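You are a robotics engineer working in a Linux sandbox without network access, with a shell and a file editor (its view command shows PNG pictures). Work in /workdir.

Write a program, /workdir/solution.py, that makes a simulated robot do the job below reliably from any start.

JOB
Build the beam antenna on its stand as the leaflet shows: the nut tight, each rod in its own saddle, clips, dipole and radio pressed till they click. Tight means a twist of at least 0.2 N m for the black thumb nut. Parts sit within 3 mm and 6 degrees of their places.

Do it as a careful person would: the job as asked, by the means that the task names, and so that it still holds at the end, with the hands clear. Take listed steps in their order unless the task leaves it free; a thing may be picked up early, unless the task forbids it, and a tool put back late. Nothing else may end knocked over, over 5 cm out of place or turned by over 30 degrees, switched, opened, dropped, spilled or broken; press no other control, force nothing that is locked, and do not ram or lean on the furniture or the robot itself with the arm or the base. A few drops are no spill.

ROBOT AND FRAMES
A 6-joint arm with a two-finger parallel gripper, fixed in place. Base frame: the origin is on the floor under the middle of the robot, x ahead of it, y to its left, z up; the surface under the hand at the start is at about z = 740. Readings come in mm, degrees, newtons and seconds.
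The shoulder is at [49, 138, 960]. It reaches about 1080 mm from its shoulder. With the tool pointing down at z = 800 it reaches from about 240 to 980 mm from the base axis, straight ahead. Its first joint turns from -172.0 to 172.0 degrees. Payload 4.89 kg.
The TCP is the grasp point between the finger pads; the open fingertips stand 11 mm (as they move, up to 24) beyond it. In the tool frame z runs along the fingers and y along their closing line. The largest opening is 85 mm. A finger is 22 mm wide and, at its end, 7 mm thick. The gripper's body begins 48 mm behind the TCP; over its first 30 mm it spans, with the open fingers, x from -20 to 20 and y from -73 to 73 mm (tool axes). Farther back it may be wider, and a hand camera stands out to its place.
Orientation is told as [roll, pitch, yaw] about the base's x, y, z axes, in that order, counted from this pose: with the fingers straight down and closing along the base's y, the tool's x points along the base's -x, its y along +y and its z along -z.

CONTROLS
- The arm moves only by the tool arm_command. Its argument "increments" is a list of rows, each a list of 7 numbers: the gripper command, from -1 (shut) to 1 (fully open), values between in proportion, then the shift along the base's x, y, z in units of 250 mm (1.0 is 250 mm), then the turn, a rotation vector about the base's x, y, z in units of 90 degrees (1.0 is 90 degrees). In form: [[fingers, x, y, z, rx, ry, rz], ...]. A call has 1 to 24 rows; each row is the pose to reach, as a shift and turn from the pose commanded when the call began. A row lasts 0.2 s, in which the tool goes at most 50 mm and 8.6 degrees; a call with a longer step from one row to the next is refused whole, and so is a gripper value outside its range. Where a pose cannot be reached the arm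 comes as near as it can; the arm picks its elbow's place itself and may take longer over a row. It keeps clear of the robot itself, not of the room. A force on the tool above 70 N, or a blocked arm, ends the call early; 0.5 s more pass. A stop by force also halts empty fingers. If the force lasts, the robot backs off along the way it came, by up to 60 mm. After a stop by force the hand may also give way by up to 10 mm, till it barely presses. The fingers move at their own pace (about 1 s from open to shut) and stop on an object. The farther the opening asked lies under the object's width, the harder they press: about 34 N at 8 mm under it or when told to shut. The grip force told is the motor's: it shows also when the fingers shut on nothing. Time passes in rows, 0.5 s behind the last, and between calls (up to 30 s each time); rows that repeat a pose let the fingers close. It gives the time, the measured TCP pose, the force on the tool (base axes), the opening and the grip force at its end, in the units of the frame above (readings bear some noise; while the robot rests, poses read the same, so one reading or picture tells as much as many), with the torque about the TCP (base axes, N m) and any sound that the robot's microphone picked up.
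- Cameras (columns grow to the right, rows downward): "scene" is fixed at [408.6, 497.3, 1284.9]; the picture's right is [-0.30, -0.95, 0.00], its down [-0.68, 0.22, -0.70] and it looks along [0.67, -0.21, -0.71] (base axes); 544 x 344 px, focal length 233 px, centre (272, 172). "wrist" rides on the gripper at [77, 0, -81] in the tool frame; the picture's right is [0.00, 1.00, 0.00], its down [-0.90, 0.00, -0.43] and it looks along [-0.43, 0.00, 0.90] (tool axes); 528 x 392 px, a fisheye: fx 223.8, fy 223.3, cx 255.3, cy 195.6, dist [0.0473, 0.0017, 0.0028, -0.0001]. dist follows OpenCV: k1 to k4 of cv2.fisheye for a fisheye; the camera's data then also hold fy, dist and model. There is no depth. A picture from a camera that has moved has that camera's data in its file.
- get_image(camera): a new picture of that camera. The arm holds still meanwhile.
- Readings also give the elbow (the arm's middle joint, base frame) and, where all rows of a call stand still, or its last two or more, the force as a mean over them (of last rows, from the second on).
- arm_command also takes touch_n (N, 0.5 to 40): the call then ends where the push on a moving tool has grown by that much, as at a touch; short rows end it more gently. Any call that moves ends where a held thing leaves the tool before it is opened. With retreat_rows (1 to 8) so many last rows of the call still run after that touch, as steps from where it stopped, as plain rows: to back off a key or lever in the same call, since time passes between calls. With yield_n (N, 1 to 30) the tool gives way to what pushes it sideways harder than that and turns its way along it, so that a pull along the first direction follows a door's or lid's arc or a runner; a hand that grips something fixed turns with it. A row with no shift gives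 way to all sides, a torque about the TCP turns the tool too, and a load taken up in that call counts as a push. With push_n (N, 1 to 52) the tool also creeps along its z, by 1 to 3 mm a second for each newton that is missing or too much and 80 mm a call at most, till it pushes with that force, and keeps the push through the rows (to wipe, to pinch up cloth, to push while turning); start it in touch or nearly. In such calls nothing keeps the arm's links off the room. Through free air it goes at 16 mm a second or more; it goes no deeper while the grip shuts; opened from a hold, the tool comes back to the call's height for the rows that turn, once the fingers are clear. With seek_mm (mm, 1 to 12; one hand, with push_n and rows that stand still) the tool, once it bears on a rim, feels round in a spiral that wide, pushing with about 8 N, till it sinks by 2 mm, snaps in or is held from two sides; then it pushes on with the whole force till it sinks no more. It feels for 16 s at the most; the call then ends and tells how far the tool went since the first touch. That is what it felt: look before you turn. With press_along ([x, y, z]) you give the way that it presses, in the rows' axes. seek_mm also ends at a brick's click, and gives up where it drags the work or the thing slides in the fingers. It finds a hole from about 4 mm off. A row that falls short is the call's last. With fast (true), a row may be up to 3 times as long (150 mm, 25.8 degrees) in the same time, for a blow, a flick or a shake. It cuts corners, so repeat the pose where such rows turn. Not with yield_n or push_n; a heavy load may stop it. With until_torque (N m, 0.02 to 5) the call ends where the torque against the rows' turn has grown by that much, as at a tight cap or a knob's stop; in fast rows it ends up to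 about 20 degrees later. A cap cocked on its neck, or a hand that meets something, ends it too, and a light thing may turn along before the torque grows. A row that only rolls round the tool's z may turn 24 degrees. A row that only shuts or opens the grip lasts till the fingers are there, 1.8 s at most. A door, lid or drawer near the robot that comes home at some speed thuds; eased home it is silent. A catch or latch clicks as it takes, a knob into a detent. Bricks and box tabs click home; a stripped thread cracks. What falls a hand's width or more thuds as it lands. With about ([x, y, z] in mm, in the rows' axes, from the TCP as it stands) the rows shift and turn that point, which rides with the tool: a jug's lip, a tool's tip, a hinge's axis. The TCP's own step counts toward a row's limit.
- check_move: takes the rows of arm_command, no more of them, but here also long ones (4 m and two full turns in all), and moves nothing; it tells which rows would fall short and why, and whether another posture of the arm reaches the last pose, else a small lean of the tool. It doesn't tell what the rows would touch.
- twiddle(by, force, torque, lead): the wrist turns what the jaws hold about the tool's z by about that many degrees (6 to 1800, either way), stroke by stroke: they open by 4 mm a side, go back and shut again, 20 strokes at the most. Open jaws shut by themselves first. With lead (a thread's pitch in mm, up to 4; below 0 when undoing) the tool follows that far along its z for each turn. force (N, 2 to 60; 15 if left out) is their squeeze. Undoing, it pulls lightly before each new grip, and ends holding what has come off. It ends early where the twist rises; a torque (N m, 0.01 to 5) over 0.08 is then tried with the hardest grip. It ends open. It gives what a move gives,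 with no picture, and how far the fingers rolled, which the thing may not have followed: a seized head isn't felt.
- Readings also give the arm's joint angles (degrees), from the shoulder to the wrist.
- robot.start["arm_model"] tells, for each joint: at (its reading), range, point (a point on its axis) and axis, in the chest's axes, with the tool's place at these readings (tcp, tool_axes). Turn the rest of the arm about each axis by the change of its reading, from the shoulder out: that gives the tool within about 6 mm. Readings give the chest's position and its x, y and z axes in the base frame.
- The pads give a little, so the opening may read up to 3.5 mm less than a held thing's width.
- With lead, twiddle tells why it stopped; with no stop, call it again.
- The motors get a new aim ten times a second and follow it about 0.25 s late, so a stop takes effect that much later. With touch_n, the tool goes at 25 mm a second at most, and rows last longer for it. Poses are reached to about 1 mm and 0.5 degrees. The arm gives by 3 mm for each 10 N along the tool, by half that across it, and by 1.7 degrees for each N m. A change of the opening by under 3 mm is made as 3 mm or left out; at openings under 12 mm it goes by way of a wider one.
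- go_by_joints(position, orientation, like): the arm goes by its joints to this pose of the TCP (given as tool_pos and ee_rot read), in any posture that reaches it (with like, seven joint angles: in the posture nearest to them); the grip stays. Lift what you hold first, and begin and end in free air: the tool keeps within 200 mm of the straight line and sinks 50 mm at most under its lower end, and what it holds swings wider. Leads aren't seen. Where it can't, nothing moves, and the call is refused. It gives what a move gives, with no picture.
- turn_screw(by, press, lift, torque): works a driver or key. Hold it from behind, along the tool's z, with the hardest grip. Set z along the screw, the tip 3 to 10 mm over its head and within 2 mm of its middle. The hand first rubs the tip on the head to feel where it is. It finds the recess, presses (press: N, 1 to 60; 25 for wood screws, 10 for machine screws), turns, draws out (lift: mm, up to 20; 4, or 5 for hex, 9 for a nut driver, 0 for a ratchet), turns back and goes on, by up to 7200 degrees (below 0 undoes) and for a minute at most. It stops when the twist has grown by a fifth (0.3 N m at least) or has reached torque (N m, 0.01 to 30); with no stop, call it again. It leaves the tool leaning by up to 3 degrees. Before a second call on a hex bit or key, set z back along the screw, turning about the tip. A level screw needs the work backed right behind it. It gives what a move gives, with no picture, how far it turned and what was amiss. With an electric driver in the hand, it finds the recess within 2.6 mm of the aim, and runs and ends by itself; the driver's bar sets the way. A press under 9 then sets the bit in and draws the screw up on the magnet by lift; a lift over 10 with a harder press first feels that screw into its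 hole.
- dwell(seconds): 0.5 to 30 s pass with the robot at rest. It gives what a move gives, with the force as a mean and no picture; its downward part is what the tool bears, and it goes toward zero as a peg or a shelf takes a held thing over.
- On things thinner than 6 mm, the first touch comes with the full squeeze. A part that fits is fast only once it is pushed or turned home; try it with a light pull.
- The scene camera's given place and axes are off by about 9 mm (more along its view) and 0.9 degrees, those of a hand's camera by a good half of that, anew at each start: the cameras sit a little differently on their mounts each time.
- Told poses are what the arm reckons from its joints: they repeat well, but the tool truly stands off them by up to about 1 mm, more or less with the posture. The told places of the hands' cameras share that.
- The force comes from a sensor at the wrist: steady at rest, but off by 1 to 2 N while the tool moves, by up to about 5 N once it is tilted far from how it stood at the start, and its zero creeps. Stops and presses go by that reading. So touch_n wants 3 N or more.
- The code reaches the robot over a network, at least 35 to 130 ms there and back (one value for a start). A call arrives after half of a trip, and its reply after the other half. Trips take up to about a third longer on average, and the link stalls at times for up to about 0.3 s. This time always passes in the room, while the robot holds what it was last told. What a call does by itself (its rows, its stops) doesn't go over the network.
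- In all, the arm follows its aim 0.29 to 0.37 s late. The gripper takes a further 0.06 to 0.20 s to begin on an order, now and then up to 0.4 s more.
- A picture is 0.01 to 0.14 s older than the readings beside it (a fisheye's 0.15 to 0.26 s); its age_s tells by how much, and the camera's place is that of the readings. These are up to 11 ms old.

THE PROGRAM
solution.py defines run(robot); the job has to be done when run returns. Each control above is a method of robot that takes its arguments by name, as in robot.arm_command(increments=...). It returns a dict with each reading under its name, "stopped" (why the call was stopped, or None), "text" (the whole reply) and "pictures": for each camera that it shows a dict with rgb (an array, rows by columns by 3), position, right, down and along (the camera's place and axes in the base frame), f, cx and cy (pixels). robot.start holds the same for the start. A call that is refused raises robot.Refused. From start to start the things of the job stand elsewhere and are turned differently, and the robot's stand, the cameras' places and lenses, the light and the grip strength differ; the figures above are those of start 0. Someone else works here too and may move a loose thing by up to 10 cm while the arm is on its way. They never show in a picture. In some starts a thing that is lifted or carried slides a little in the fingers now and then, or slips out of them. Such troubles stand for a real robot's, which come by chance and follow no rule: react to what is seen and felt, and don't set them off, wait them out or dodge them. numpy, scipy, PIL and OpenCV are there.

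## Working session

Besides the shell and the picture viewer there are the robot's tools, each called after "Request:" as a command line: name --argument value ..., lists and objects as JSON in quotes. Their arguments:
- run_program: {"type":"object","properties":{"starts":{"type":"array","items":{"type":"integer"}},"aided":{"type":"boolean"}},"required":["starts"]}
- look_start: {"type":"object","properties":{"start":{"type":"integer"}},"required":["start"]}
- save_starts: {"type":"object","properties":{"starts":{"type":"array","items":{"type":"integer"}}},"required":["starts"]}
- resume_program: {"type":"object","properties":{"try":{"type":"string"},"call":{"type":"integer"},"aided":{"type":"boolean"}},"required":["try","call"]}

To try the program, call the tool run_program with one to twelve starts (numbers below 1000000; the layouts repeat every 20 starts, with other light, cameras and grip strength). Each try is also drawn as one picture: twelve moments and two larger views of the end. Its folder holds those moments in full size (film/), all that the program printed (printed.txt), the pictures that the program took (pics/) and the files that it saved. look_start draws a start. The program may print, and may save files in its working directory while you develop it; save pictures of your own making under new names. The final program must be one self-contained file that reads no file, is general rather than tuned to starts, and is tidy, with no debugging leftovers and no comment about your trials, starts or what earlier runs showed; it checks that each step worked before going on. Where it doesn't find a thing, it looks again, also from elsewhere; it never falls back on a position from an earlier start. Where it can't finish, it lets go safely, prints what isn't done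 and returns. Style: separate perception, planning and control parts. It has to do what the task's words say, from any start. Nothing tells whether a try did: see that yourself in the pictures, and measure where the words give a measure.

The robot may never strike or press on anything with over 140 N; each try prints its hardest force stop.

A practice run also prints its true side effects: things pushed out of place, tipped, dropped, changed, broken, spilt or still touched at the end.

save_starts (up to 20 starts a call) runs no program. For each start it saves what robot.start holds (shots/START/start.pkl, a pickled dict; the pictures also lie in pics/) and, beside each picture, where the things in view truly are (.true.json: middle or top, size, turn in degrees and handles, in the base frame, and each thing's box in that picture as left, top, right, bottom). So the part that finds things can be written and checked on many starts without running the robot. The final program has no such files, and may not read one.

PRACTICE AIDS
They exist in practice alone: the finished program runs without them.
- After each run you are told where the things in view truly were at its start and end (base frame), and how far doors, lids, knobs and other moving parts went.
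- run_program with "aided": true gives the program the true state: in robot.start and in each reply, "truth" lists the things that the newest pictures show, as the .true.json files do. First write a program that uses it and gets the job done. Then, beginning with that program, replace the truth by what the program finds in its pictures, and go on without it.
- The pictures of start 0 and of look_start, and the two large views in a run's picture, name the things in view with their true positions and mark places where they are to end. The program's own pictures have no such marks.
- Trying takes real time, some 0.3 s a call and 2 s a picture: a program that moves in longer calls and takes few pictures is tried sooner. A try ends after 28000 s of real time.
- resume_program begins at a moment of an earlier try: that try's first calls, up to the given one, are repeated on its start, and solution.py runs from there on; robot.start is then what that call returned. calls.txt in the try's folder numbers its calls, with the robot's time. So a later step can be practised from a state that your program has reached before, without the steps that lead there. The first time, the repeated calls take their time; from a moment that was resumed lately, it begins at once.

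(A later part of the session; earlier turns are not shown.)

```bash
cd /workdir && cat src/00_head.py src/20_shapes.py src/52_planner.py
```

```text
"""Builds the beam antenna on its stand, as the leaflet shows.

Perception fits the kit's shapes to the edges in the hand camera's pictures.
Planning chooses grips, paths and parking places that keep clear of all that was seen.
Control takes the parts in the leaflet's order and checks each step by touch, sound and sight;
a part that was moved or has slipped out is sought again, and its step is repeated.
"""

import itertools
import math
from collections import Counter
from dataclasses import dataclass, replace
from functools import cached_property, lru_cache

import cv2
import numpy as np
from scipy import ndimage
from scipy.spatial import cKDTree
from scipy.spatial.transform import Rotation

# ----------------------------------------------------------------------------
# The kit and the hand. A part's origin is the middle of its underside (a
# rod's: the middle of its axis); x runs along the boom, towards its short rods.
# ----------------------------------------------------------------------------

BENCH_Z = 740.0
HEAD_Z = 55.0                # the stand's head, which bears the boom
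STUD_Z = 78.5
PIN_X = 19.0
BAR_Z = 15.0                 # heights on the boom
GROOVE_Z = 18.0
SADDLE_Z = 24.0
PAD_X, PAD_Z = -95.0, 17.0
SADDLE_X = {"red": -150.0, "yellow": -40.0, "green": 42.0, "blue": 96.0, "purple": 150.0}
ROD_LENGTH = {"red": 168.0, "yellow": 146.0, "green": 138.0, "blue": 130.0, "purple": 122.0}
ROD_REST_Z = 19.5            # a rod's axis over the bench, on the rod rest
HOLDER_Z = 17.0              # the radio's holder
DIPOLE_Z = 20.0
NUT_START = 5.0              # so high over its seat the nut meets the thread
FULL_OPENING = 85.0


@dataclass(frozen=True, eq=False)
class Kind:
    """What a part looks like and how it may lie."""
    name: str
    solids: list
    look: str                # the colour by which it is first spotted
    period: float            # it is the same after this turn about z; 0 if it is round
    rests: tuple             # the poses in which it can lie on the bench, the most upright first
    proof: float = 0.8       # so much of its outline must be seen to believe in it
    heights: tuple = (0.0,)  # it is first sought upright at these heights over the bench


def rest(height, x=0.0, y=0.0):
    return shift(z=height) @ turn(x, y)


def disc(x, z, radius, look):
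    return post(x, 0, (z - 0.01, z + 0.01), radius, look)


def boom_solids():
    solids = [block((-168, 168), (-10, 10), (0, BAR_Z)),
              block((PAD_X - 17, PAD_X + 17), (-10, 10), (BAR_Z, PAD_Z)),
              disc(0, BAR_Z, 3.3, "dark"), disc(PIN_X, BAR_Z, 2.7, "dark")]
    for x in SADDLE_X.values():
        solids.append(block((x - 4, x + 4), (-10, 10), (BAR_Z, GROOVE_Z), look="dark"))
        for side in (1, -1):
            solids += [block((x + 3.4 * side, x + 14 * side), (-10, 10), (BAR_Z, SADDLE_Z), look="dark"),
                       post(x + 9 * side, 0, (SADDLE_Z, SADDLE_Z + 5), 2, "dark")]
    return solids + [post(PAD_X + 10 * side, 0, (PAD_Z, PAD_Z + 7), 2.5) for side in (1, -1)]


def rod_kind(colour):
    half = ROD_LENGTH[colour] / 2 - 0.5
    solids = [bar((-half, half), 0, 2.9, colour), bar((12.6, 26), 0, 5.8, colour),
              bar((-26, -12.6), 0, 5.8, colour)]
    return Kind(colour + " rod", solids, colour, 180, (rest(6),), heights=(ROD_REST_Z, 6.0))


STAND = Kind("stand", [block((-44.7, 44.7), (-39.7, 39.7), (2.4, 5.6), 2, "dark"), post(0, 0, (5, 51), 10),
                       block((-25.8, 25.8), (-11.8, 11.8), (51, HEAD_Z + 0.3), look="dark"),
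                       post(0, 0, (HEAD_Z, STUD_Z), 3)], "dark", 180, ())
BOOM = Kind("boom", boom_solids(), "dark", 360, (rest(0), rest(10, x=90), rest(10, x=-90)), 0.9)
NUT = Kind("nut", [post(0, 0, (3.7, 14.2), 13.8, "dark"), post(0, 0, (0, 3.7), 9, "dark")],
           "dark", 0, (rest(0), rest(14, y=90), rest(14, y=180)), 0.85)
RODS = {colour: rod_kind(colour) for colour in SADDLE_X}
CLIP = Kind("clip", [block((-13.8, 13.8), (-7.85, 7.85), (0.5, 13), 2, "orange"),
                     disc(9, 0.5, 2, "dark"), disc(-9, 0.5, 2, "dark")],
            "orange", 180, (rest(0), rest(8, x=90), rest(14, y=90), rest(13, x=180)), 0.65)
DIPOLE = Kind("dipole", [block((-16.9, 16.9), (-13.9, 13.9), (0, DIPOLE_Z), 3, "plain"),
                         bar((14, 77.6), 11.3, 2.6, "brass"), bar((-77.6, -14), 11.3, 2.6, "brass"),
                         disc(0, DIPOLE_Z + 0.3, 5.3, "brass"), disc(10, 0, 2.8, "dark"), disc(-10, 0, 2.8, "dark")],
              "brass", 180, (rest(0), rest(17, y=90), rest(DIPOLE_Z, y=180)), 0.62)
RADIO = Kind("radio", [post(0, 0, (6.8, 39.3), 9.7, "teal"), post(0, 0, (4.8, 6.8), 9.8, "dark"),
                       post(0, 0, (0, 4.8), 9.7, "teal"), post(0, 0, (39.3, 42), 7.5),
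                       disc(0, 42.2, 4.85, "dark"), post(0, 0, (-9, 0), 2.7)],
             "teal", 0, (rest(10, y=90),), 0.72, (HOLDER_Z,))
ROD_REST = [block((-85, 85), y, (0, z), look="wood") for y, z in (((-50, 50), 7), ((39, 47), 21), ((-47, -39), 21))]
HOLDER = [post(0, 0, (0, HOLDER_Z), 29, "wood")]

# The leaflet's order, with each part's seat on the boom.
SEATS = ([(BOOM, shift()), (NUT, shift(z=BAR_Z))]
         + [(RODS[colour], shift(x, 0, GROOVE_Z + 2.7)) for colour, x in SADDLE_X.items()]
         + [(CLIP, shift(x, 0, SADDLE_Z - 1)) for x in SADDLE_X.values()]
         + [(DIPOLE, shift(PAD_X, 0, PAD_Z)), (RADIO, shift(PAD_X, 0, PAD_Z + DIPOLE_Z))])


def finger_length(opening):
    """How far the fingertips stand beyond the TCP; they swing back as they open."""
    return float(np.interp(opening, (0, 17, 30, 50, 70, 85), (24.6, 24.1, 23.3, 20.6, 15.9, 11.0)))


def hand_solids(opening, with_camera=True):
    """The hand in the tool frame."""
    tip, inner = finger_length(opening), opening / 2
    solids = [block((-20, 20), (-73, 73), (-78, -48)), post(0, 0, (-260, -72), 41)]
    for side in (1, -1):
        solids += [block((-11, 11), (side * inner, side * (inner + 7)), (tip - 38, tip)),
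                   block((-8, 8), (side * (inner + 7), side * (inner + 15)), (tip - 38, tip - 4)),
                   block((-19, 19), (side * (inner + 3), side * (inner + 20)), (-48, tip - 36)),
                   block((-15, 15), (side * (inner + 15), side * min(inner + 42, 73)), (-48, tip - 41))]
    if with_camera:
        solids += [block((40, 100), (-25, 25), (-125, -68)), block((-64, -35), (-25, 25), (-140, -78))]
    return solids



# ----------------------------------------------------------------------------
# Planning: picks, paths and parking places.
# ----------------------------------------------------------------------------

NUT_STROKE = 76.0            # longer strokes would sweep the fingers into the saddles


@dataclass
class Transfer:
    """How a part goes from where it lies to a goal."""
    pinch: Pinch
    grip: np.ndarray         # the tool in the part's frame
    source: np.ndarray       # the part's pose, or one of its lookalikes
    opening: float           # the fingers' opening as they come in
    back: float              # the hand comes in along its axis from so far back
    cost: float
    goal: np.ndarray = None


@dataclass
class Drag:
    """How the hand drags a part along the bench."""
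    landing: np.ndarray      # here the open hand comes down,
    start: np.ndarray        # here it shuts,
    end: np.ndarray          # and here it lets go
    width: float


def backed(tool, length):
    return tool @ shift(z=-length)


def bite(points):
    """The span of the points between the pads, told from the fingertips, and the area that the pads cover of them.

    The area is nil for a wedge, which would be squeezed out.
    """
    x, y, z = points.T
    held, next_to = (np.abs(x) < 11) & (z < 0), (np.abs(x) < 16) & (z < 5)
    if held.sum() < 12 or np.ptp(y[next_to]) > np.ptp(y[held]) + 5:
        return 0.0, 0.0, 0.0
    return y[held].min(), y[held].max(), cv2.contourArea(cv2.convexHull(points[held, ::2].astype(np.float32)))


class Planner:
    """Chooses grips and ways that the arm can manage without touching anything."""

    LOOK_BACK = 50.0         # the hand looks at a part from so far behind its grip
    LET_GO = 7.0             # it opens by so much to let go
    SLANT = 64.0             # and slants by so much at most

    def __init__(self, reach, scene):
        self.reach, self.scene = reach, scene
        self.shunned = []    # the tool's poses at which a grip has failed

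    def _arm_fits(self, clutter, tool):
        return slant(tool) <= self.SLANT and self.reach.allows(tool) and self._wrist_clear(clutter, tool)

    def _wrist_clear(self, clutter, tool):
        """Whether, at a pose of the tool, the wrist keeps clear of the bench and all on it."""
        if slant(tool) < 20:
            return True
        wrist, solids = self.reach.wrist(tool), self.reach.wrist_solids()
        leans_out = tool[:2, 2] @ unit(tool[:2, 3]) < -0.3
        return (lowest(solids, wrist) > BENCH_Z + 25 and clutter.room(solids, [wrist]) > 10
                and (not leans_out or self.scene.bench.open_at(placed(hand_solids(0), tool) + placed(solids, wrist))))

    def hand_room(self, clutter, tool, width, opening):
        """The least gap round the hand as it comes in along its axis and shuts."""
        way = [backed(tool, length) for length in (0, 12, 25, self.LOOK_BACK)]
        if not (self._arm_fits(clutter, tool) and self._arm_fits(clutter, way[-1])
                and min(lowest(hand_solids(gap), tool) for gap in (width, opening)) > BENCH_Z + 1.0):
            return -1.0
        room = clutter.room(hand_solids(opening), way)
        return min(room, clutter.room(hand_solids(width), [tool])) if room > 0 else room

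    def awkwardness(self, tool):
        """Favours an upright hand, and a wrist near its middle, which keeps the camera on the robot's side."""
        return (self.reach.posture(tool)[1] / 90) ** 2 + slant(tool) / 8

    def _failures(self, tool):
        return sum(near(tool, old, 6, 10) for old in self.shunned)

    def _way_out(self, clutter, tool, solids):
        """How far the hand must draw back with these solids till the way up is clear; None if it never is."""
        for back in (self.LOOK_BACK, 80.0, 110.0, 140.0):
            door = backed(tool, back)
            way = [backed(tool, length) for length in np.arange(25, back, 15)]
            if not self._arm_fits(clutter, door) or clutter.room(solids, way) < 2:
                return None
            if clutter.room(solids, [raised(door, height) for height in range(0, 100, 15)]) >= 4:
                return back
        return None

    def picks(self, kind, pose, clutter, grips, least=2.0):
        """Yields the ways to take a part that lies at a pose, as transfers without a goal; none that failed twice."""
        for source, (pinch, grip) in itertools.product(lookalikes(kind, pose), grips):
            tool = source @ grip
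            for spare in (16.0, 9.0) if self._failures(tool) < 2 else ():
                opening = pinch.width + spare
                room = self.hand_room(clutter, tool, pinch.width, opening)
                back = room >= least and self._way_out(
                    clutter, tool, hand_solids(opening) + placed(kind.solids, inverse(grip)))
                if back:
                    cost = pinch.cost + self.awkwardness(tool) + 6 / room + 8 / spare + 10 * self._failures(tool)
                    yield Transfer(pinch, grip, source, opening, back, cost)
                    break

    def _transfer(self, picks, goals, clutter):
        """The best of the picks by which a part can be brought to one of the goals, or None."""
        best = None
        for way in sorted(picks, key=lambda way: way.cost):
            for goal in goals if best is None or way.cost < best.cost else ():
                tool, width = goal @ way.grip, way.pinch.width
                room = self.hand_room(clutter, tool, width, width + self.LET_GO)
                cost = way.cost + self.awkwardness(tool) + 6 / max(room, 1e-3)
                descent = [raised(tool, height) for height in range(20, 100, 15)]
                if room >= 0.5 and (best is None or cost < best.cost) and clutter.room(hand_solids(width), descent) > 2:
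                    best = replace(way, goal=goal, cost=cost)
        return best

    def mounting(self, part, swing):
        """The way to bring a part straight to its seat, with the grip swung no further than this; else None."""
        goal, clutter = self.scene.goal(part), Clutter(self.scene.things([part]))
        goals = lookalikes(part.kind, goal)
        if part.kind is NUT:
            goals, swing = [goal @ turn(z=yaw + NUT_STROKE / 2) for yaw in (0, 180)], 0
        return self._transfer(self.picks(part.kind, part.pose, clutter, grips_of(part.kind, swing)), goals, clutter)

    def can_let_go(self, clutter, kind, tool, width):
        """Whether the hand may go to a pose with a part and open there; the nut it must hold straight."""
        straight = kind is not NUT or slant(tool) < 4
        return straight and self.hand_room(clutter, tool, width, width + self.LET_GO) >= 0

    def nut_grip(self, seat, yaw):
        """The tool's pose round the seated nut, turned by yaw from straight across the boom."""
        return min((seat @ turn(z=yaw) @ grip for _, grip in grips_of(NUT, 0)), key=self.awkwardness)

    def pushing(self, part, height):
        """The tool's pose with the shut fingertips on top of a seated part, or None."""
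        clutter = Clutter(self.scene.things([part]))
        top = self.scene.goal(part) @ shift(z=height)
        tools = [top @ turn(z=yaw) @ DOWN @ turn(y=tilt) @ shift(11 * np.sign(tilt), 0, -finger_length(0))
                 for tilt in (0, 15, -15, 30, -30) for yaw in (0, 90, 180, 270)]
        return min((tool for tool in tools if self.hand_room(clutter, tool, 0.0, 0.0) >= 1),
                   key=self.awkwardness, default=None)

    def shut_in(self, part):
        """Whether a loose part couldn't be taken in its turn, with the earlier ones mounted."""
        scene = self.scene
        if part.mounted or part.pose is None or part is scene.boom:
            return False
        earlier = scene.parts[:scene.parts.index(part)]
        clutter = Clutter(scene.things([part, *earlier]) + [(p.kind.solids, scene.goal(p)) for p in earlier])
        return not any(self.picks(part.kind, part.pose, clutter, next_grips(part.kind, part.pose), least=3.0))

    def barring(self, part):
        """The unclipped rod nearest to a part, if the part could be dragged with such rods off; else None."""
        rods = self.scene.unclipped()
        if rods and self.dragging(part, without=rods):
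            return min(rods, key=lambda rod: distance(rod.pose, part.pose))
        return None

    def _free_places(self, part, rest, least):
        """Bare places within reach, the handiest first: for each, the poses in which a part is easy to take."""
        scene, kind = self.scene, part.kind
        clutter = Clutter(scene.things([part]) + [(p.kind.solids, scene.goal(p)) for p in scene.parts])
        crowd = cKDTree(clutter.points[:, :2])
        outline = surface_points(tuple(kind.solids))[::7]
        tried = [np.full(2, np.inf)]
        for spot in scene.bench.spots(part.pose[:2, 3]):
            if (np.linalg.norm(spot - part.pose[:2, 3]) < least or np.linalg.norm(tried - spot, axis=1).min() < 45
                    or not self.reach.allows(hand_at(*spot, BENCH_Z + 90))):
                continue
            poses = [upright(*spot, BENCH_Z, heading(part.pose) + yaw) @ rest for yaw in range(0, 360, 45)]
            poses = [pose for pose in poses for points in [apply(pose, outline)[:, :2]]
                     if scene.bench.room(points).min() > 20 and crowd.query(points)[0].min() > 32]
            if poses:
                tried.append(spot)
                yield [pose for pose in poses if any(self.picks(kind, pose, clutter, next_grips(kind, pose), 8.0))]

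    def parking(self, part, least):
        """The way to bring a part to a free place at least so far off, as upright as may be; else None."""
        kind, clutter = part.kind, Clutter(self.scene.things([part]))
        for grips in (next_grips(kind, part.pose), grips_of(kind, 180, True)):
            picks = list(self.picks(kind, part.pose, clutter, grips))
            for rest in kind.rests:
                fitting = [way for way in picks if slant(rest @ way.grip) < self.SLANT]
                for poses in itertools.islice(self._free_places(part, rest, least), 10 if fitting else 0):
                    way = self._transfer(fitting, poses, clutter)
                    if way:
                        return way
        return None

    def _hand_fits(self, clutter, tool, solids):
        return (self._arm_fits(clutter, tool) and lowest(solids, tool) > BENCH_Z + 1
                and clutter.room(solids, [tool], 2) > 1)

    def _snatches(self, part, itself, clutter):
        """Yields (cost, tool, width) for the ways to have the fingers round a part, however it is turned to them."""
        middle = middle_of(part.kind, part.pose)
        far = max(itself.points - middle, key=np.linalg.norm)
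        spots = [middle + share * far for share in ((0, 0.7, -0.7) if size_of(part.kind) > 30 else (0,))]
        for spot, yaw, tilt, height, past in itertools.product(
                spots, range(0, 360, 15), (0, 20, -20, 40, -40, 52, -52, 60, -60), (2, 8), range(-10, 11, 5)):
            tips = hand_at(*spot[:2], max(spot[2] - 12, BENCH_Z) + height, yaw)
            tips = tips @ shift(past, 0, -11 * abs(math.sin(math.radians(tilt)))) @ turn(y=tilt)
            low, high, area = bite(apply(inverse(tips), itself.points))
            width = high - low
            if area > 40 and width < 55:
                tool = tips @ shift(0, low + width / 2, -finger_length(width))
                if self._hand_fits(clutter, tool, hand_solids(width + self.LET_GO)):
                    yield width / 4 + 800 / area + self.awkwardness(tool) + 10 * self._failures(tool), tool, width

    def dragging(self, part, without=()):
        """The way to drag a part that can't be taken properly furthest into the open; else None."""
        clutter, itself = Clutter(self.scene.things([part, *without])), Clutter([(part.kind.solids, part.pose)])
        crowd, points = cKDTree(clutter.points[:, :2]), itself.points[::25]

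        @lru_cache(maxsize=None)
        def openness(step):
            return np.minimum(crowd.query((points + step)[:, :2], k=200)[0].mean(1), 65).mean()

        best, most = None, -np.inf
        snatches = sorted(self._snatches(part, itself, clutter), key=lambda snatch: snatch[0])
        for cost, tool, width in snatches[:20]:
            hand = hand_solids(width + self.LET_GO)
            from_above = (self._way_out(clutter, tool, hand) == self.LOOK_BACK
                          and self.hand_room(clutter, tool, width, width + self.LET_GO) > 1)
            for yaw in range(0, 360, 30):
                ends = [shift(*length * turn(z=yaw)[:3, 0]) @ tool for length in range(10, 170, 10)]
                way_in = [backed(tool, length) for length in (16, 8)] if from_above else ends
                for end in ends if itself.room(hand, [*way_in, tool], 2) > 1.5 else ():
                    step = (end - tool)[:3, 3]
                    if not (self._hand_fits(clutter, end, hand)
                            and clutter.room(part.kind.solids, [shift(*step + 3 * UP) @ part.pose], 2) > 0
                            and self.scene.bench.under(points + step + 30 * unit(step)).all()):
                        break
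                    gain = openness(tuple(step.round())) - openness((0, 0, 0)) - 0.03 * np.linalg.norm(step)
                    worth = gain - cost
                    if gain > 4 and worth > most and self._way_out(clutter, end, hand) == self.LOOK_BACK:
                        best, most = Drag(tool if from_above else end, tool, end, width), worth
        return best

    def route(self, start, end, solids, clutter):
        """Corners of the lowest way up, across and down on which the solids, riding on the tool, keep clear."""
        for height in np.arange(max(start[2, 3], end[2, 3]), BENCH_Z + 330, 12.0):
            over_start, over_end = (self.reach.within(raised(pose, height - pose[2, 3])) for pose in (start, end))
            across = self.reach.line(over_start, over_end, 14.0, 6.0)
            if (min(lowest(solids, tool) for tool in [over_start, *across]) > BENCH_Z + 12
                    and clutter.room(solids, across) >= 12
                    and (height > BENCH_Z + 170 or all(self._wrist_clear(clutter, tool) for tool in across))):
                break
        return over_start, over_end, end


def next_grips(kind, pose):
    """The grips that bring a part nearer to its seat: from above if it is upright, else those that turn it."""
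    swing = max(15 * round(lean_of(pose) / 15) - 30, 0)
    return grips_of(kind, swing, swing > 0)
```

```bash
cd /workdir && cat src/60_arm.py src/64_hand.py src/70_job.py
```

```text
# ----------------------------------------------------------------------------
# Control: moving the arm.
# ----------------------------------------------------------------------------

class Setback(Exception):
    """A step didn't go as planned; it may be tried again."""


def tool_pose(reply):
    pose = shift(*reply["tool_pos"])
    pose[:3, :3] = Rotation.from_euler("xyz", reply["ee_rot"], degrees=True).as_matrix()
    return pose @ DOWN


class Arm:
    """The robot's controls in terms of poses."""

    ROWS = 20
    PACE = 36.0              # mm a row
    GIVE = 0.3               # mm that the arm gives for each newton along the tool

    def __init__(self, robot, mount):
        self.robot, self.mount = robot, mount
        self.reach = Reach(robot.start)
        self.asked_opening = FULL_OPENING
        self.clicks = 0          # the parts heard to click home, less those heard to pop out again
        self._note(robot.start)
        self.aim = self.pose     # the pose that the motors were last given

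    def _note(self, reply):
        self.pose, self.opening = tool_pose(reply), reply["width"]
        self.force = np.array(reply["contact_force"], float)
        self.stop = (reply.get("stopped") or "").split("; the commanded")[0]
        heard = " ".join(line for line in reply.get("text", "").splitlines() if line.startswith("heard"))
        self.clicks += heard.count("snap") + heard.count("click") - heard.count("pop")

    def _call(self, control, **arguments):
        try:
            reply = control(**arguments)
        except self.robot.Refused as refusal:
            raise Setback(f"a move was refused ({refusal})") from refusal
        self._note(reply)
        if not self.stop and "out of reach" in reply["text"]:
            self.stop = "out of reach"

    def _row(self, pose, opening):
        rotation = untwist(pose @ inverse(self.aim))[3:]
        fingers = float(np.clip(2 * opening / FULL_OPENING - 1, -1, 1))
        return [fingers, *((pose - self.aim)[:3, 3] / 250).tolist(), *(rotation / 90).tolist()]

    def follow(self, poses, openings=None, **options):
        """Runs through poses, a row each; tells whether nothing stopped the arm."""
        steps = list(zip(poses, openings or [self.asked_opening] * len(poses)))
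        for first in range(0, len(steps), self.ROWS):
            batch = steps[first:first + self.ROWS]
            self._call(self.robot.arm_command, increments=[self._row(*step) for step in batch], **options)
            self.aim, self.asked_opening = batch[-1]
            if self.stop:
                self.aim = self.pose
                return False
        return True

    def _legs(self, corners, step, turn_step):
        poses = [self.aim]
        for corner in corners:
            poses += self.reach.line(poses[-1], corner, step, turn_step)
        return poses[1:]

    def travel(self, *corners, pace=PACE):
        """Goes through free air by straight legs."""
        poses = self._legs(corners, pace, 7.0)
        arrived = self.follow(poses + poses[-1:] * 2) and near(self.pose, self.aim, 4.0, 2.0)
        trust = 0.3 if near(self.pose, self.aim, 1.2, 0.8) else 1.0
        self.aim = self.aim @ twist(trust * untwist(inverse(self.aim) @ self.pose))
        if not arrived:
            raise Setback(self.stop or "the arm didn't get where it was sent")

    def feel(self, *corners, force=5.0, pace=4.0):
        """Goes slowly by straight legs; tells whether it touched something on the way."""
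        return not self.follow(self._legs(corners, pace, 3.0), touch_n=force)

    def set_opening(self, opening):
        self.follow([self.aim], [max(opening, 0.0)])

    def open_wide(self):
        if self.asked_opening < FULL_OPENING:
            self.set_opening(FULL_OPENING)

    def press(self, force, rows=6, **options):
        """Pushes straight down with a force."""
        if self.follow([self.aim] * rows, push_n=force, press_along=[0.0, 0.0, -1.0], **options):
            self.aim = raised(self.pose, -self.GIVE * self.force[2])

    def rolling(self, angle, sink=0.0):
        """Rows that roll the tool about its own axis, as it sinks along it."""
        count = math.ceil(abs(angle) / 20)
        return [self.aim @ upright(0, 0, sink * k / count, angle * k / count) for k in range(1, count + 1)]

    def twiddle(self, **options):
        self._call(self.robot.twiddle, **options)
        self.aim, self.asked_opening = self.pose, self.opening

    def look(self):
        picture = self.robot.get_image(camera="wrist")["pictures"]["wrist"]
        return View(picture, self.mount, self.pose, self.opening)


# ----------------------------------------------------------------------------
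# Control: taking, carrying and letting go.
# ----------------------------------------------------------------------------

class Hand:
    """The gripper and what it holds."""

    CARRY = 12.0             # mm a row: so slowly that a part which slips out isn't flung along the bench

    def __init__(self, arm, scene, planner):
        self.arm, self.scene, self.planner = arm, scene, planner
        self.part = None     # the part in the hand,
        self.held = None     # its pose in the tool frame,
        self.width = None    # its width between the fingers,
        self.refuge = None   # and a pose at which it can be set down

    def clutter(self):
        return Clutter(self.scene.things([self.part]))

    def tool_for(self, pose):
        """The tool's pose that brings the held part to a pose."""
        return pose @ inverse(self.held)

    def gap(self, pose):
        """How far the held part stands above a pose."""
        return (self.arm.pose @ self.held - pose)[2, 3]

    def grips(self):
        return self.arm.opening > self.arm.asked_opening + 2.5 and "left the tool" not in self.arm.stop

    def go(self, target):
        """Takes the hand, with what it holds, to a pose by a clear way."""
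        solids, pace = hand_solids(self.arm.opening), Arm.PACE
        if self.part:
            solids, pace = solids + placed(self.part.kind.solids, self.held), self.CARRY
        self.arm.travel(*self.planner.route(self.arm.aim, target, solids, self.clutter()), pace=pace)

    def views_round(self, point, kind):
        """Yields slanting pictures of a place from up to four sides, from as low as the things there allow."""
        arm = self.arm
        things = points_of(self.scene.things())
        top = things[np.linalg.norm((things - point)[:, :2], axis=1) < 150, 2].max(initial=BENCH_Z)
        height = max(top + 40, point[2] + 65 + 0.6 * size_of(kind))
        for yaw in (45, -45, -135, 135):
            above = hand_at(*point[:2], height, arm.reach.posture(hand_at(*point))[0] + yaw)
            for aside in (0.45, 0.2, -0.2, -0.6, 0.9, -1.1, 1.3):
                tool = above @ shift(aside * (height - point[2]))
                if arm.reach.allows(tool) and self.scene.bench.open_at(placed(hand_solids(0), tool)):
                    self.go(tool)
                    arm.open_wide()
                    yield arm.look()
                    break

    def pick(self, part, way, refuge=None):
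        """Takes a part up, after a last look at it."""
        arm = self.arm
        part.pose = way.source
        views = []
        if slant(part.pose @ way.grip) > 20:
            views = list(itertools.islice(self.views_round(middle_of(part.kind, part.pose), part.kind), 2))
        planned = way.source @ way.grip
        arm.set_opening(way.opening)
        self.go(backed(planned, way.back))
        trouble = self._grasp(part, way, views)
        if trouble:
            arm.set_opening(way.opening)
            arm.travel(backed(planned, way.back), pace=15)
            self.planner.shunned.append(planned)
            part.lose(way.source, part.tumbled)
            raise Setback(f"the {part.kind.name} {trouble}")
        tool = part.pose @ way.grip
        miss = (inverse(tool) @ arm.pose)[:3, 3] * (1, 0, 1)
        self.part, self.held, self.width = part, inverse(way.grip @ shift(*miss)), way.pinch.width
        self.refuge = part.pose if refuge is None else refuge
        part.mounted = part.fast = False
        if arm.feel(backed(arm.aim, 16), force=12) or not self.grips():
            raise Setback(f"the {part.kind.name} didn't come up")
        if angle_between(tool[:3, 2], -UP) > 5:
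            arm.travel(backed(tool, way.back), pace=15)

    def _grasp(self, part, way, views):
        """Shuts the fingers on a part; tells what went wrong, if anything."""
        arm = self.arm
        if way.back > Planner.LOOK_BACK:
            arm.travel(backed(part.pose @ way.grip, Planner.LOOK_BACK), pace=15)
        if not self.scene.refit(views or [arm.look()], part):
            self.scene.mirages.append((part.kind, part.pose))
            return "isn't where it was seen"
        tool = part.pose @ way.grip
        if arm.feel(backed(tool, 25), tool) and distance(arm.pose, tool) > 2.5:
            return "can't be reached: something is in the way"
        arm.set_opening(way.pinch.width - 10)
        return "isn't between the fingers" if abs(arm.opening - way.pinch.width + 1.0) > 3.0 else None

    def drag(self, part, drag):
        """Drags a part into the open; after that its place isn't known."""
        arm, opening = self.arm, drag.width + Planner.LET_GO
        arm.set_opening(opening)
        self.go(backed(drag.landing, Planner.LOOK_BACK))
        if not arm.feel(backed(drag.landing, 25), drag.landing):
            if not arm.feel(drag.start) or distance(arm.pose, drag.start) < 2.0:
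                arm.set_opening(0.0)
                arm.feel(raised(drag.end, 1.5), force=10)
                arm.set_opening(opening)
            arm.travel(drag.end, pace=12)
        self.planner.shunned.append(drag.start)
        part.lose(arm.aim)
        arm.travel(backed(arm.aim, Planner.LOOK_BACK), pace=15)

    def refit(self, view):
        """Notes from a view how the part now sits between the fingers; tells whether it is seen there."""
        fit = fit_held(view, self.part.kind, self.held, self.scene.screens([self.part], view.tool[:3, 3], 200))
        if fit.good(0.45, 10):
            self.held = fit.pose
        return fit.good(0.45, 10)

    def let_go(self, pose):
        arm = self.arm
        self.part.pose, self.part = pose, None
        arm.set_opening(self.width + Planner.LET_GO)
        arm.travel(backed(arm.aim, 12), backed(arm.aim, Planner.LOOK_BACK), pace=15)

    def set_down(self):
        """Puts the held part on its refuge."""
        self.go(raised(self.tool_for(self.refuge), 20))
        self.refit(self.arm.look())
        self.arm.travel(raised(self.tool_for(self.refuge), 12), pace=5)
        self.arm.feel(raised(self.tool_for(self.refuge), -3), force=3, pace=2)
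        if not self.grips():
            raise Setback(f"the {self.part.kind.name} slipped out")
        self.let_go(self.refuge)

    def empty(self):
        """After a setback: sets down what the hand still holds, or notes that it has lost it."""
        if not self.part:
            return
        self.arm.set_opening(self.width - 10)
        if self.grips():
            self.set_down()
        else:
            self.part.lose(self.arm.pose)
            self.part = None


# ----------------------------------------------------------------------------
# Control: the job.
# ----------------------------------------------------------------------------

@dataclass(frozen=True)
class Joint:
    """How a part goes on to its seat; the heights are over the seat."""
    meets: float             # here it first meets the stud, pegs or hole
    entered: float           # below this, they have entered
    snap_top: float = 0.0    # for a part that clicks home: the height of its top


JOINTS = {BOOM: Joint(24.0, 3.0), NUT: Joint(8.0, 6.4), CLIP: Joint(7.0, 3.8, 13.0),
          DIPOLE: Joint(7.0, 4.0, DIPOLE_Z), RADIO: Joint(9.0, 5.5, 42.0),
          **{rod: Joint(12.0, 3.0) for rod in RODS.values()}}
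NUT_PITCH = 1.0
NUT_STROKES = 60
NUT_TORQUE = 0.4
ASIDE = 260.0                # so far off, a rod is out of the hand's way
SETBACKS = 8                 # so many are borne with at each stage of the job


class Builder:
    """Puts the parts together in the leaflet's order."""

    def __init__(self, robot):
        self.arm = Arm(robot, Mount())
        self.scene = Scene()
        self.planner = Planner(self.arm.reach, self.scene)
        self.hand = Hand(self.arm, self.scene, self.planner)
        self.surveyor = Surveyor(self.arm, self.scene, self.hand)

    def build(self):
        setbacks = Counter()
        while SETBACKS not in setbacks.values():
            try:
                self.hand.empty()
                self._work()
                break
            except Setback as setback:
                print(f"Setback: {setback}.")
                setbacks[sum(part.fast for part in self.scene.parts)] += 1
        self._stand_clear()
        undone = [part.kind.name for part in self.scene.parts if not part.fast]
        print("Not done: " + ", ".join(undone) + "." if undone else "The antenna is built.")

    def _work(self):
        """Does whatever is still to be done."""
        scene = self.scene
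        if scene.unclipped() and any(part.tumbled for part in scene.missing()):
            self._inspect(scene.unclipped())
        if scene.mislaid():
            self.surveyor.survey()
        for part in scene.missing():
            self.surveyor.hunt(part)
        for part in scene.parts:
            self._free(part)
        for part in scene.parts:
            if part.pose is None:
                raise Setback(f"the {part.kind.name} isn't to be seen")
            if not part.mounted:
                self._mount(part)
            if not part.fast:
                self._fasten(part)
        self._inspect(scene.parts[1:])

    def _stand_clear(self):
        try:
            self.hand.empty()
            self.arm.travel(raised(self.arm.aim, max(OVERVIEW_Z - self.arm.aim[2, 3], 0)))
        except Setback as setback:
            print(f"Setback: {setback}.")

    def _inspect(self, parts):
        """Makes sure from above that parts sit on their seats."""
        views = self.surveyor.antenna_views()
        astray = [part for part in parts if not self.scene.seated(views, part)]
        for part in astray:
            part.lose(part.pose)
        if astray:
            raise Setback(f"the {astray[0].kind.name} isn't on its seat")

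    def _park(self, part, least=0.0):
        """Moves a part to a free place, turning it towards upright; tells whether there was a way."""
        way = self.planner.parking(part, least)
        if way:
            self.hand.pick(part, way, refuge=way.goal)
            self.hand.set_down()
        return bool(way)

    def _drag(self, part):
        """Drags a part towards the open and finds it again; tells whether there was a way."""
        drag = self.planner.dragging(part)
        if drag:
            self.hand.drag(part, drag)
            self.surveyor.hunt(part)
            if part.pose is None:
                raise Setback(f"the {part.kind.name} isn't to be seen")
        return bool(drag)

    def _free(self, part):
        """Brings a part that is shut in into the open; unclipped rods that bar the way are laid aside."""
        for _ in range(10):
            if not self.planner.shut_in(part) or self._park(part):
                return
            if not self._drag(part):
                rod = self.planner.barring(part)
                if not (rod and self._park(rod, ASIDE)):
                    return

    def _way_to_seat(self, part):
        """Plans how a part gets to its seat; one that is shut in or has tumbled is first moved."""
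        planner = self.planner
        for moves in range(8):
            way = planner.mounting(part, 0) or planner.mounting(part, 60 if part.kind is RADIO else 15)
            if not way and self._park(part, least=30.0 * moves):
                continue
            way = way or planner.mounting(part, 60)
            if way or not self._drag(part):
                return way
        return None

    def _mount(self, part):
        """Brings a part to its seat and, if it is one that clicks, presses it home."""
        hand, joint = self.hand, JOINTS[part.kind]
        way = self._way_to_seat(part)
        if way is None:
            part.lose(part.pose)
            raise Setback(f"the {part.kind.name} can't be brought to its seat")
        hand.pick(part, way)
        clicks = self.arm.clicks
        if not any(self._lower(way.goal, joint) for _ in range(3)):
            raise Setback(f"the {part.kind.name} doesn't go on to its seat")
        rests = way.goal
        if part.kind is NUT:
            rests = raised(way.goal, hand.gap(way.goal))
            self.arm.press(4, rows=4)
            self.arm.follow(self.arm.rolling(NUT_STROKE), until_torque=0.1)
        elif joint.snap_top:
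            self._press((18, 25, 31), clicks, self.arm.pose[2, 3] - hand.gap(way.goal) - 2.5)
        part.mounted = True
        hand.let_go(rests)
        self._check(part)
        part.fast = self.arm.clicks > clicks if joint.snap_top else part.kind is not NUT

    def _fasten(self, part):
        """Screws or presses a mounted part home; the boom and the rods need only sit right."""
        if part.kind is NUT:
            home = self._tighten(part)
        else:
            home = not JOINTS[part.kind].snap_top or self._push_home(part)
        self._check(part)
        if not home:
            raise Setback(f"the {part.kind.name} doesn't go home")
        part.fast = True

    def _check(self, part):
        """Makes sure by a picture, or else by more of them, that a part sits on its seat."""
        view = self.arm.look()
        if not self.scene.seated([view], part):
            self._inspect([part])
        elif part.kind in (BOOM, NUT):
            self.scene.refit_boom([view])

    def _lower(self, goal, joint):
        """Lines the held part up and lowers it; tells whether its stud, pegs or pin have entered."""
        arm, hand = self.arm, self.hand
        hand.go(hand.tool_for(raised(goal, joint.meets + 12)))
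        view = arm.look()
        if not (hand.grips() and hand.refit(view)):
            raise Setback(f"the {hand.part.kind.name} doesn't sit right in the fingers")
        goal = self.scene.sighted_goal(view, hand.part, goal, hand.held)
        tool = hand.tool_for(goal)
        if not self.planner.can_let_go(hand.clutter(), hand.part.kind, tool, hand.width):
            raise Setback(f"the {hand.part.kind.name} has slid too far in the fingers")
        arm.travel(raised(tool, joint.meets + 3), pace=5)
        touched = arm.feel(raised(tool, -5), force=4, pace=2)

        def stuck():
            return touched and hand.grips() and hand.gap(goal) > joint.entered

        if stuck() and hand.part.kind not in RODS.values():
            arm.press(7, rows=5)
            if stuck():
                arm.press(8, seek_mm=3)
                arm.follow([shift(*(arm.aim - tool)[:3, 3]) @ tool] * 3)
        if not hand.grips():
            raise Setback(f"the {hand.part.kind.name} slipped out")
        return touched and not stuck()

    def _press(self, forces, clicks, floor):
        """Presses harder and harder till a click is heard, or the hand has sunk to a floor."""
        arm = self.arm
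        for force in forces:
            if arm.clicks > clicks or arm.pose[2, 3] < floor:
                break
            arm.press(force, rows=8)
        arm.press(1.5, rows=5)

    def _push_home(self, part):
        """Presses a part that hasn't clicked yet with the tips of the shut fingers; tells whether it is home."""
        arm, joint = self.arm, JOINTS[part.kind]
        tool = self.planner.pushing(part, joint.snap_top)
        if tool is None:
            raise Setback(f"the {part.kind.name} can't be pressed")
        arm.set_opening(0.0)
        self.hand.go(raised(tool, joint.meets + 6))
        clicks = arm.clicks
        arm.feel(raised(tool, -2), force=4, pace=2)
        self._press((25, 36, 46), clicks, tool[2, 3] - 2.5)
        home = arm.clicks > clicks or abs(arm.pose[2, 3] - tool[2, 3]) < 1.0
        arm.travel(raised(tool, 30), pace=15)
        arm.set_opening(FULL_OPENING / 2)
        return home

    def _tighten(self, nut):
        """Runs the nut down in short strokes with a light grip, then tightens it; tells whether it is tight."""
        arm, seat = self.arm, self.scene.goal(nut)
        width = PINCHES[NUT][0].width
        start = self.planner.nut_grip(seat, NUT_STROKE / 2)
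        height = (nut.pose - seat)[2, 3]
        lead = NUT_PITCH * NUT_STROKE / 360
        arm.set_opening(width + 6)
        self.hand.go(raised(start, height + 22))
        idle, tight = arm.force, False
        if arm.feel(raised(start, height)):
            raise Setback("the fingers don't get round the nut")
        for _ in range(NUT_STROKES):
            resists = "torque" in arm.stop
            back = [arm.aim, *arm.rolling(wrap(heading(arm.aim) - heading(start))), raised(start, height)]
            arm.follow(back + back[-1:], [width + 6] * len(back) + [width - 5])
            if resists:
                arm.twiddle(by=NUT_STROKE, lead=NUT_PITCH, force=25, torque=NUT_TORQUE)
                tight = "torque" in arm.stop
                if tight:
                    nut.pose = seat
                    break
            else:
                arm.follow(arm.rolling(NUT_STROKE, lead), until_torque=0.08)
                start = shift(*np.clip(0.05 * (arm.force - idle)[:2], -0.3, 0.3)) @ start
            height = max(height - lead, 0.0)
            nut.pose = raised(seat, height)
        arm.set_opening(width + 6)
        arm.travel(backed(arm.aim, 12), backed(arm.aim, Planner.LOOK_BACK), pace=15)
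        return tight


def run(robot):
    Builder(robot).build()
```

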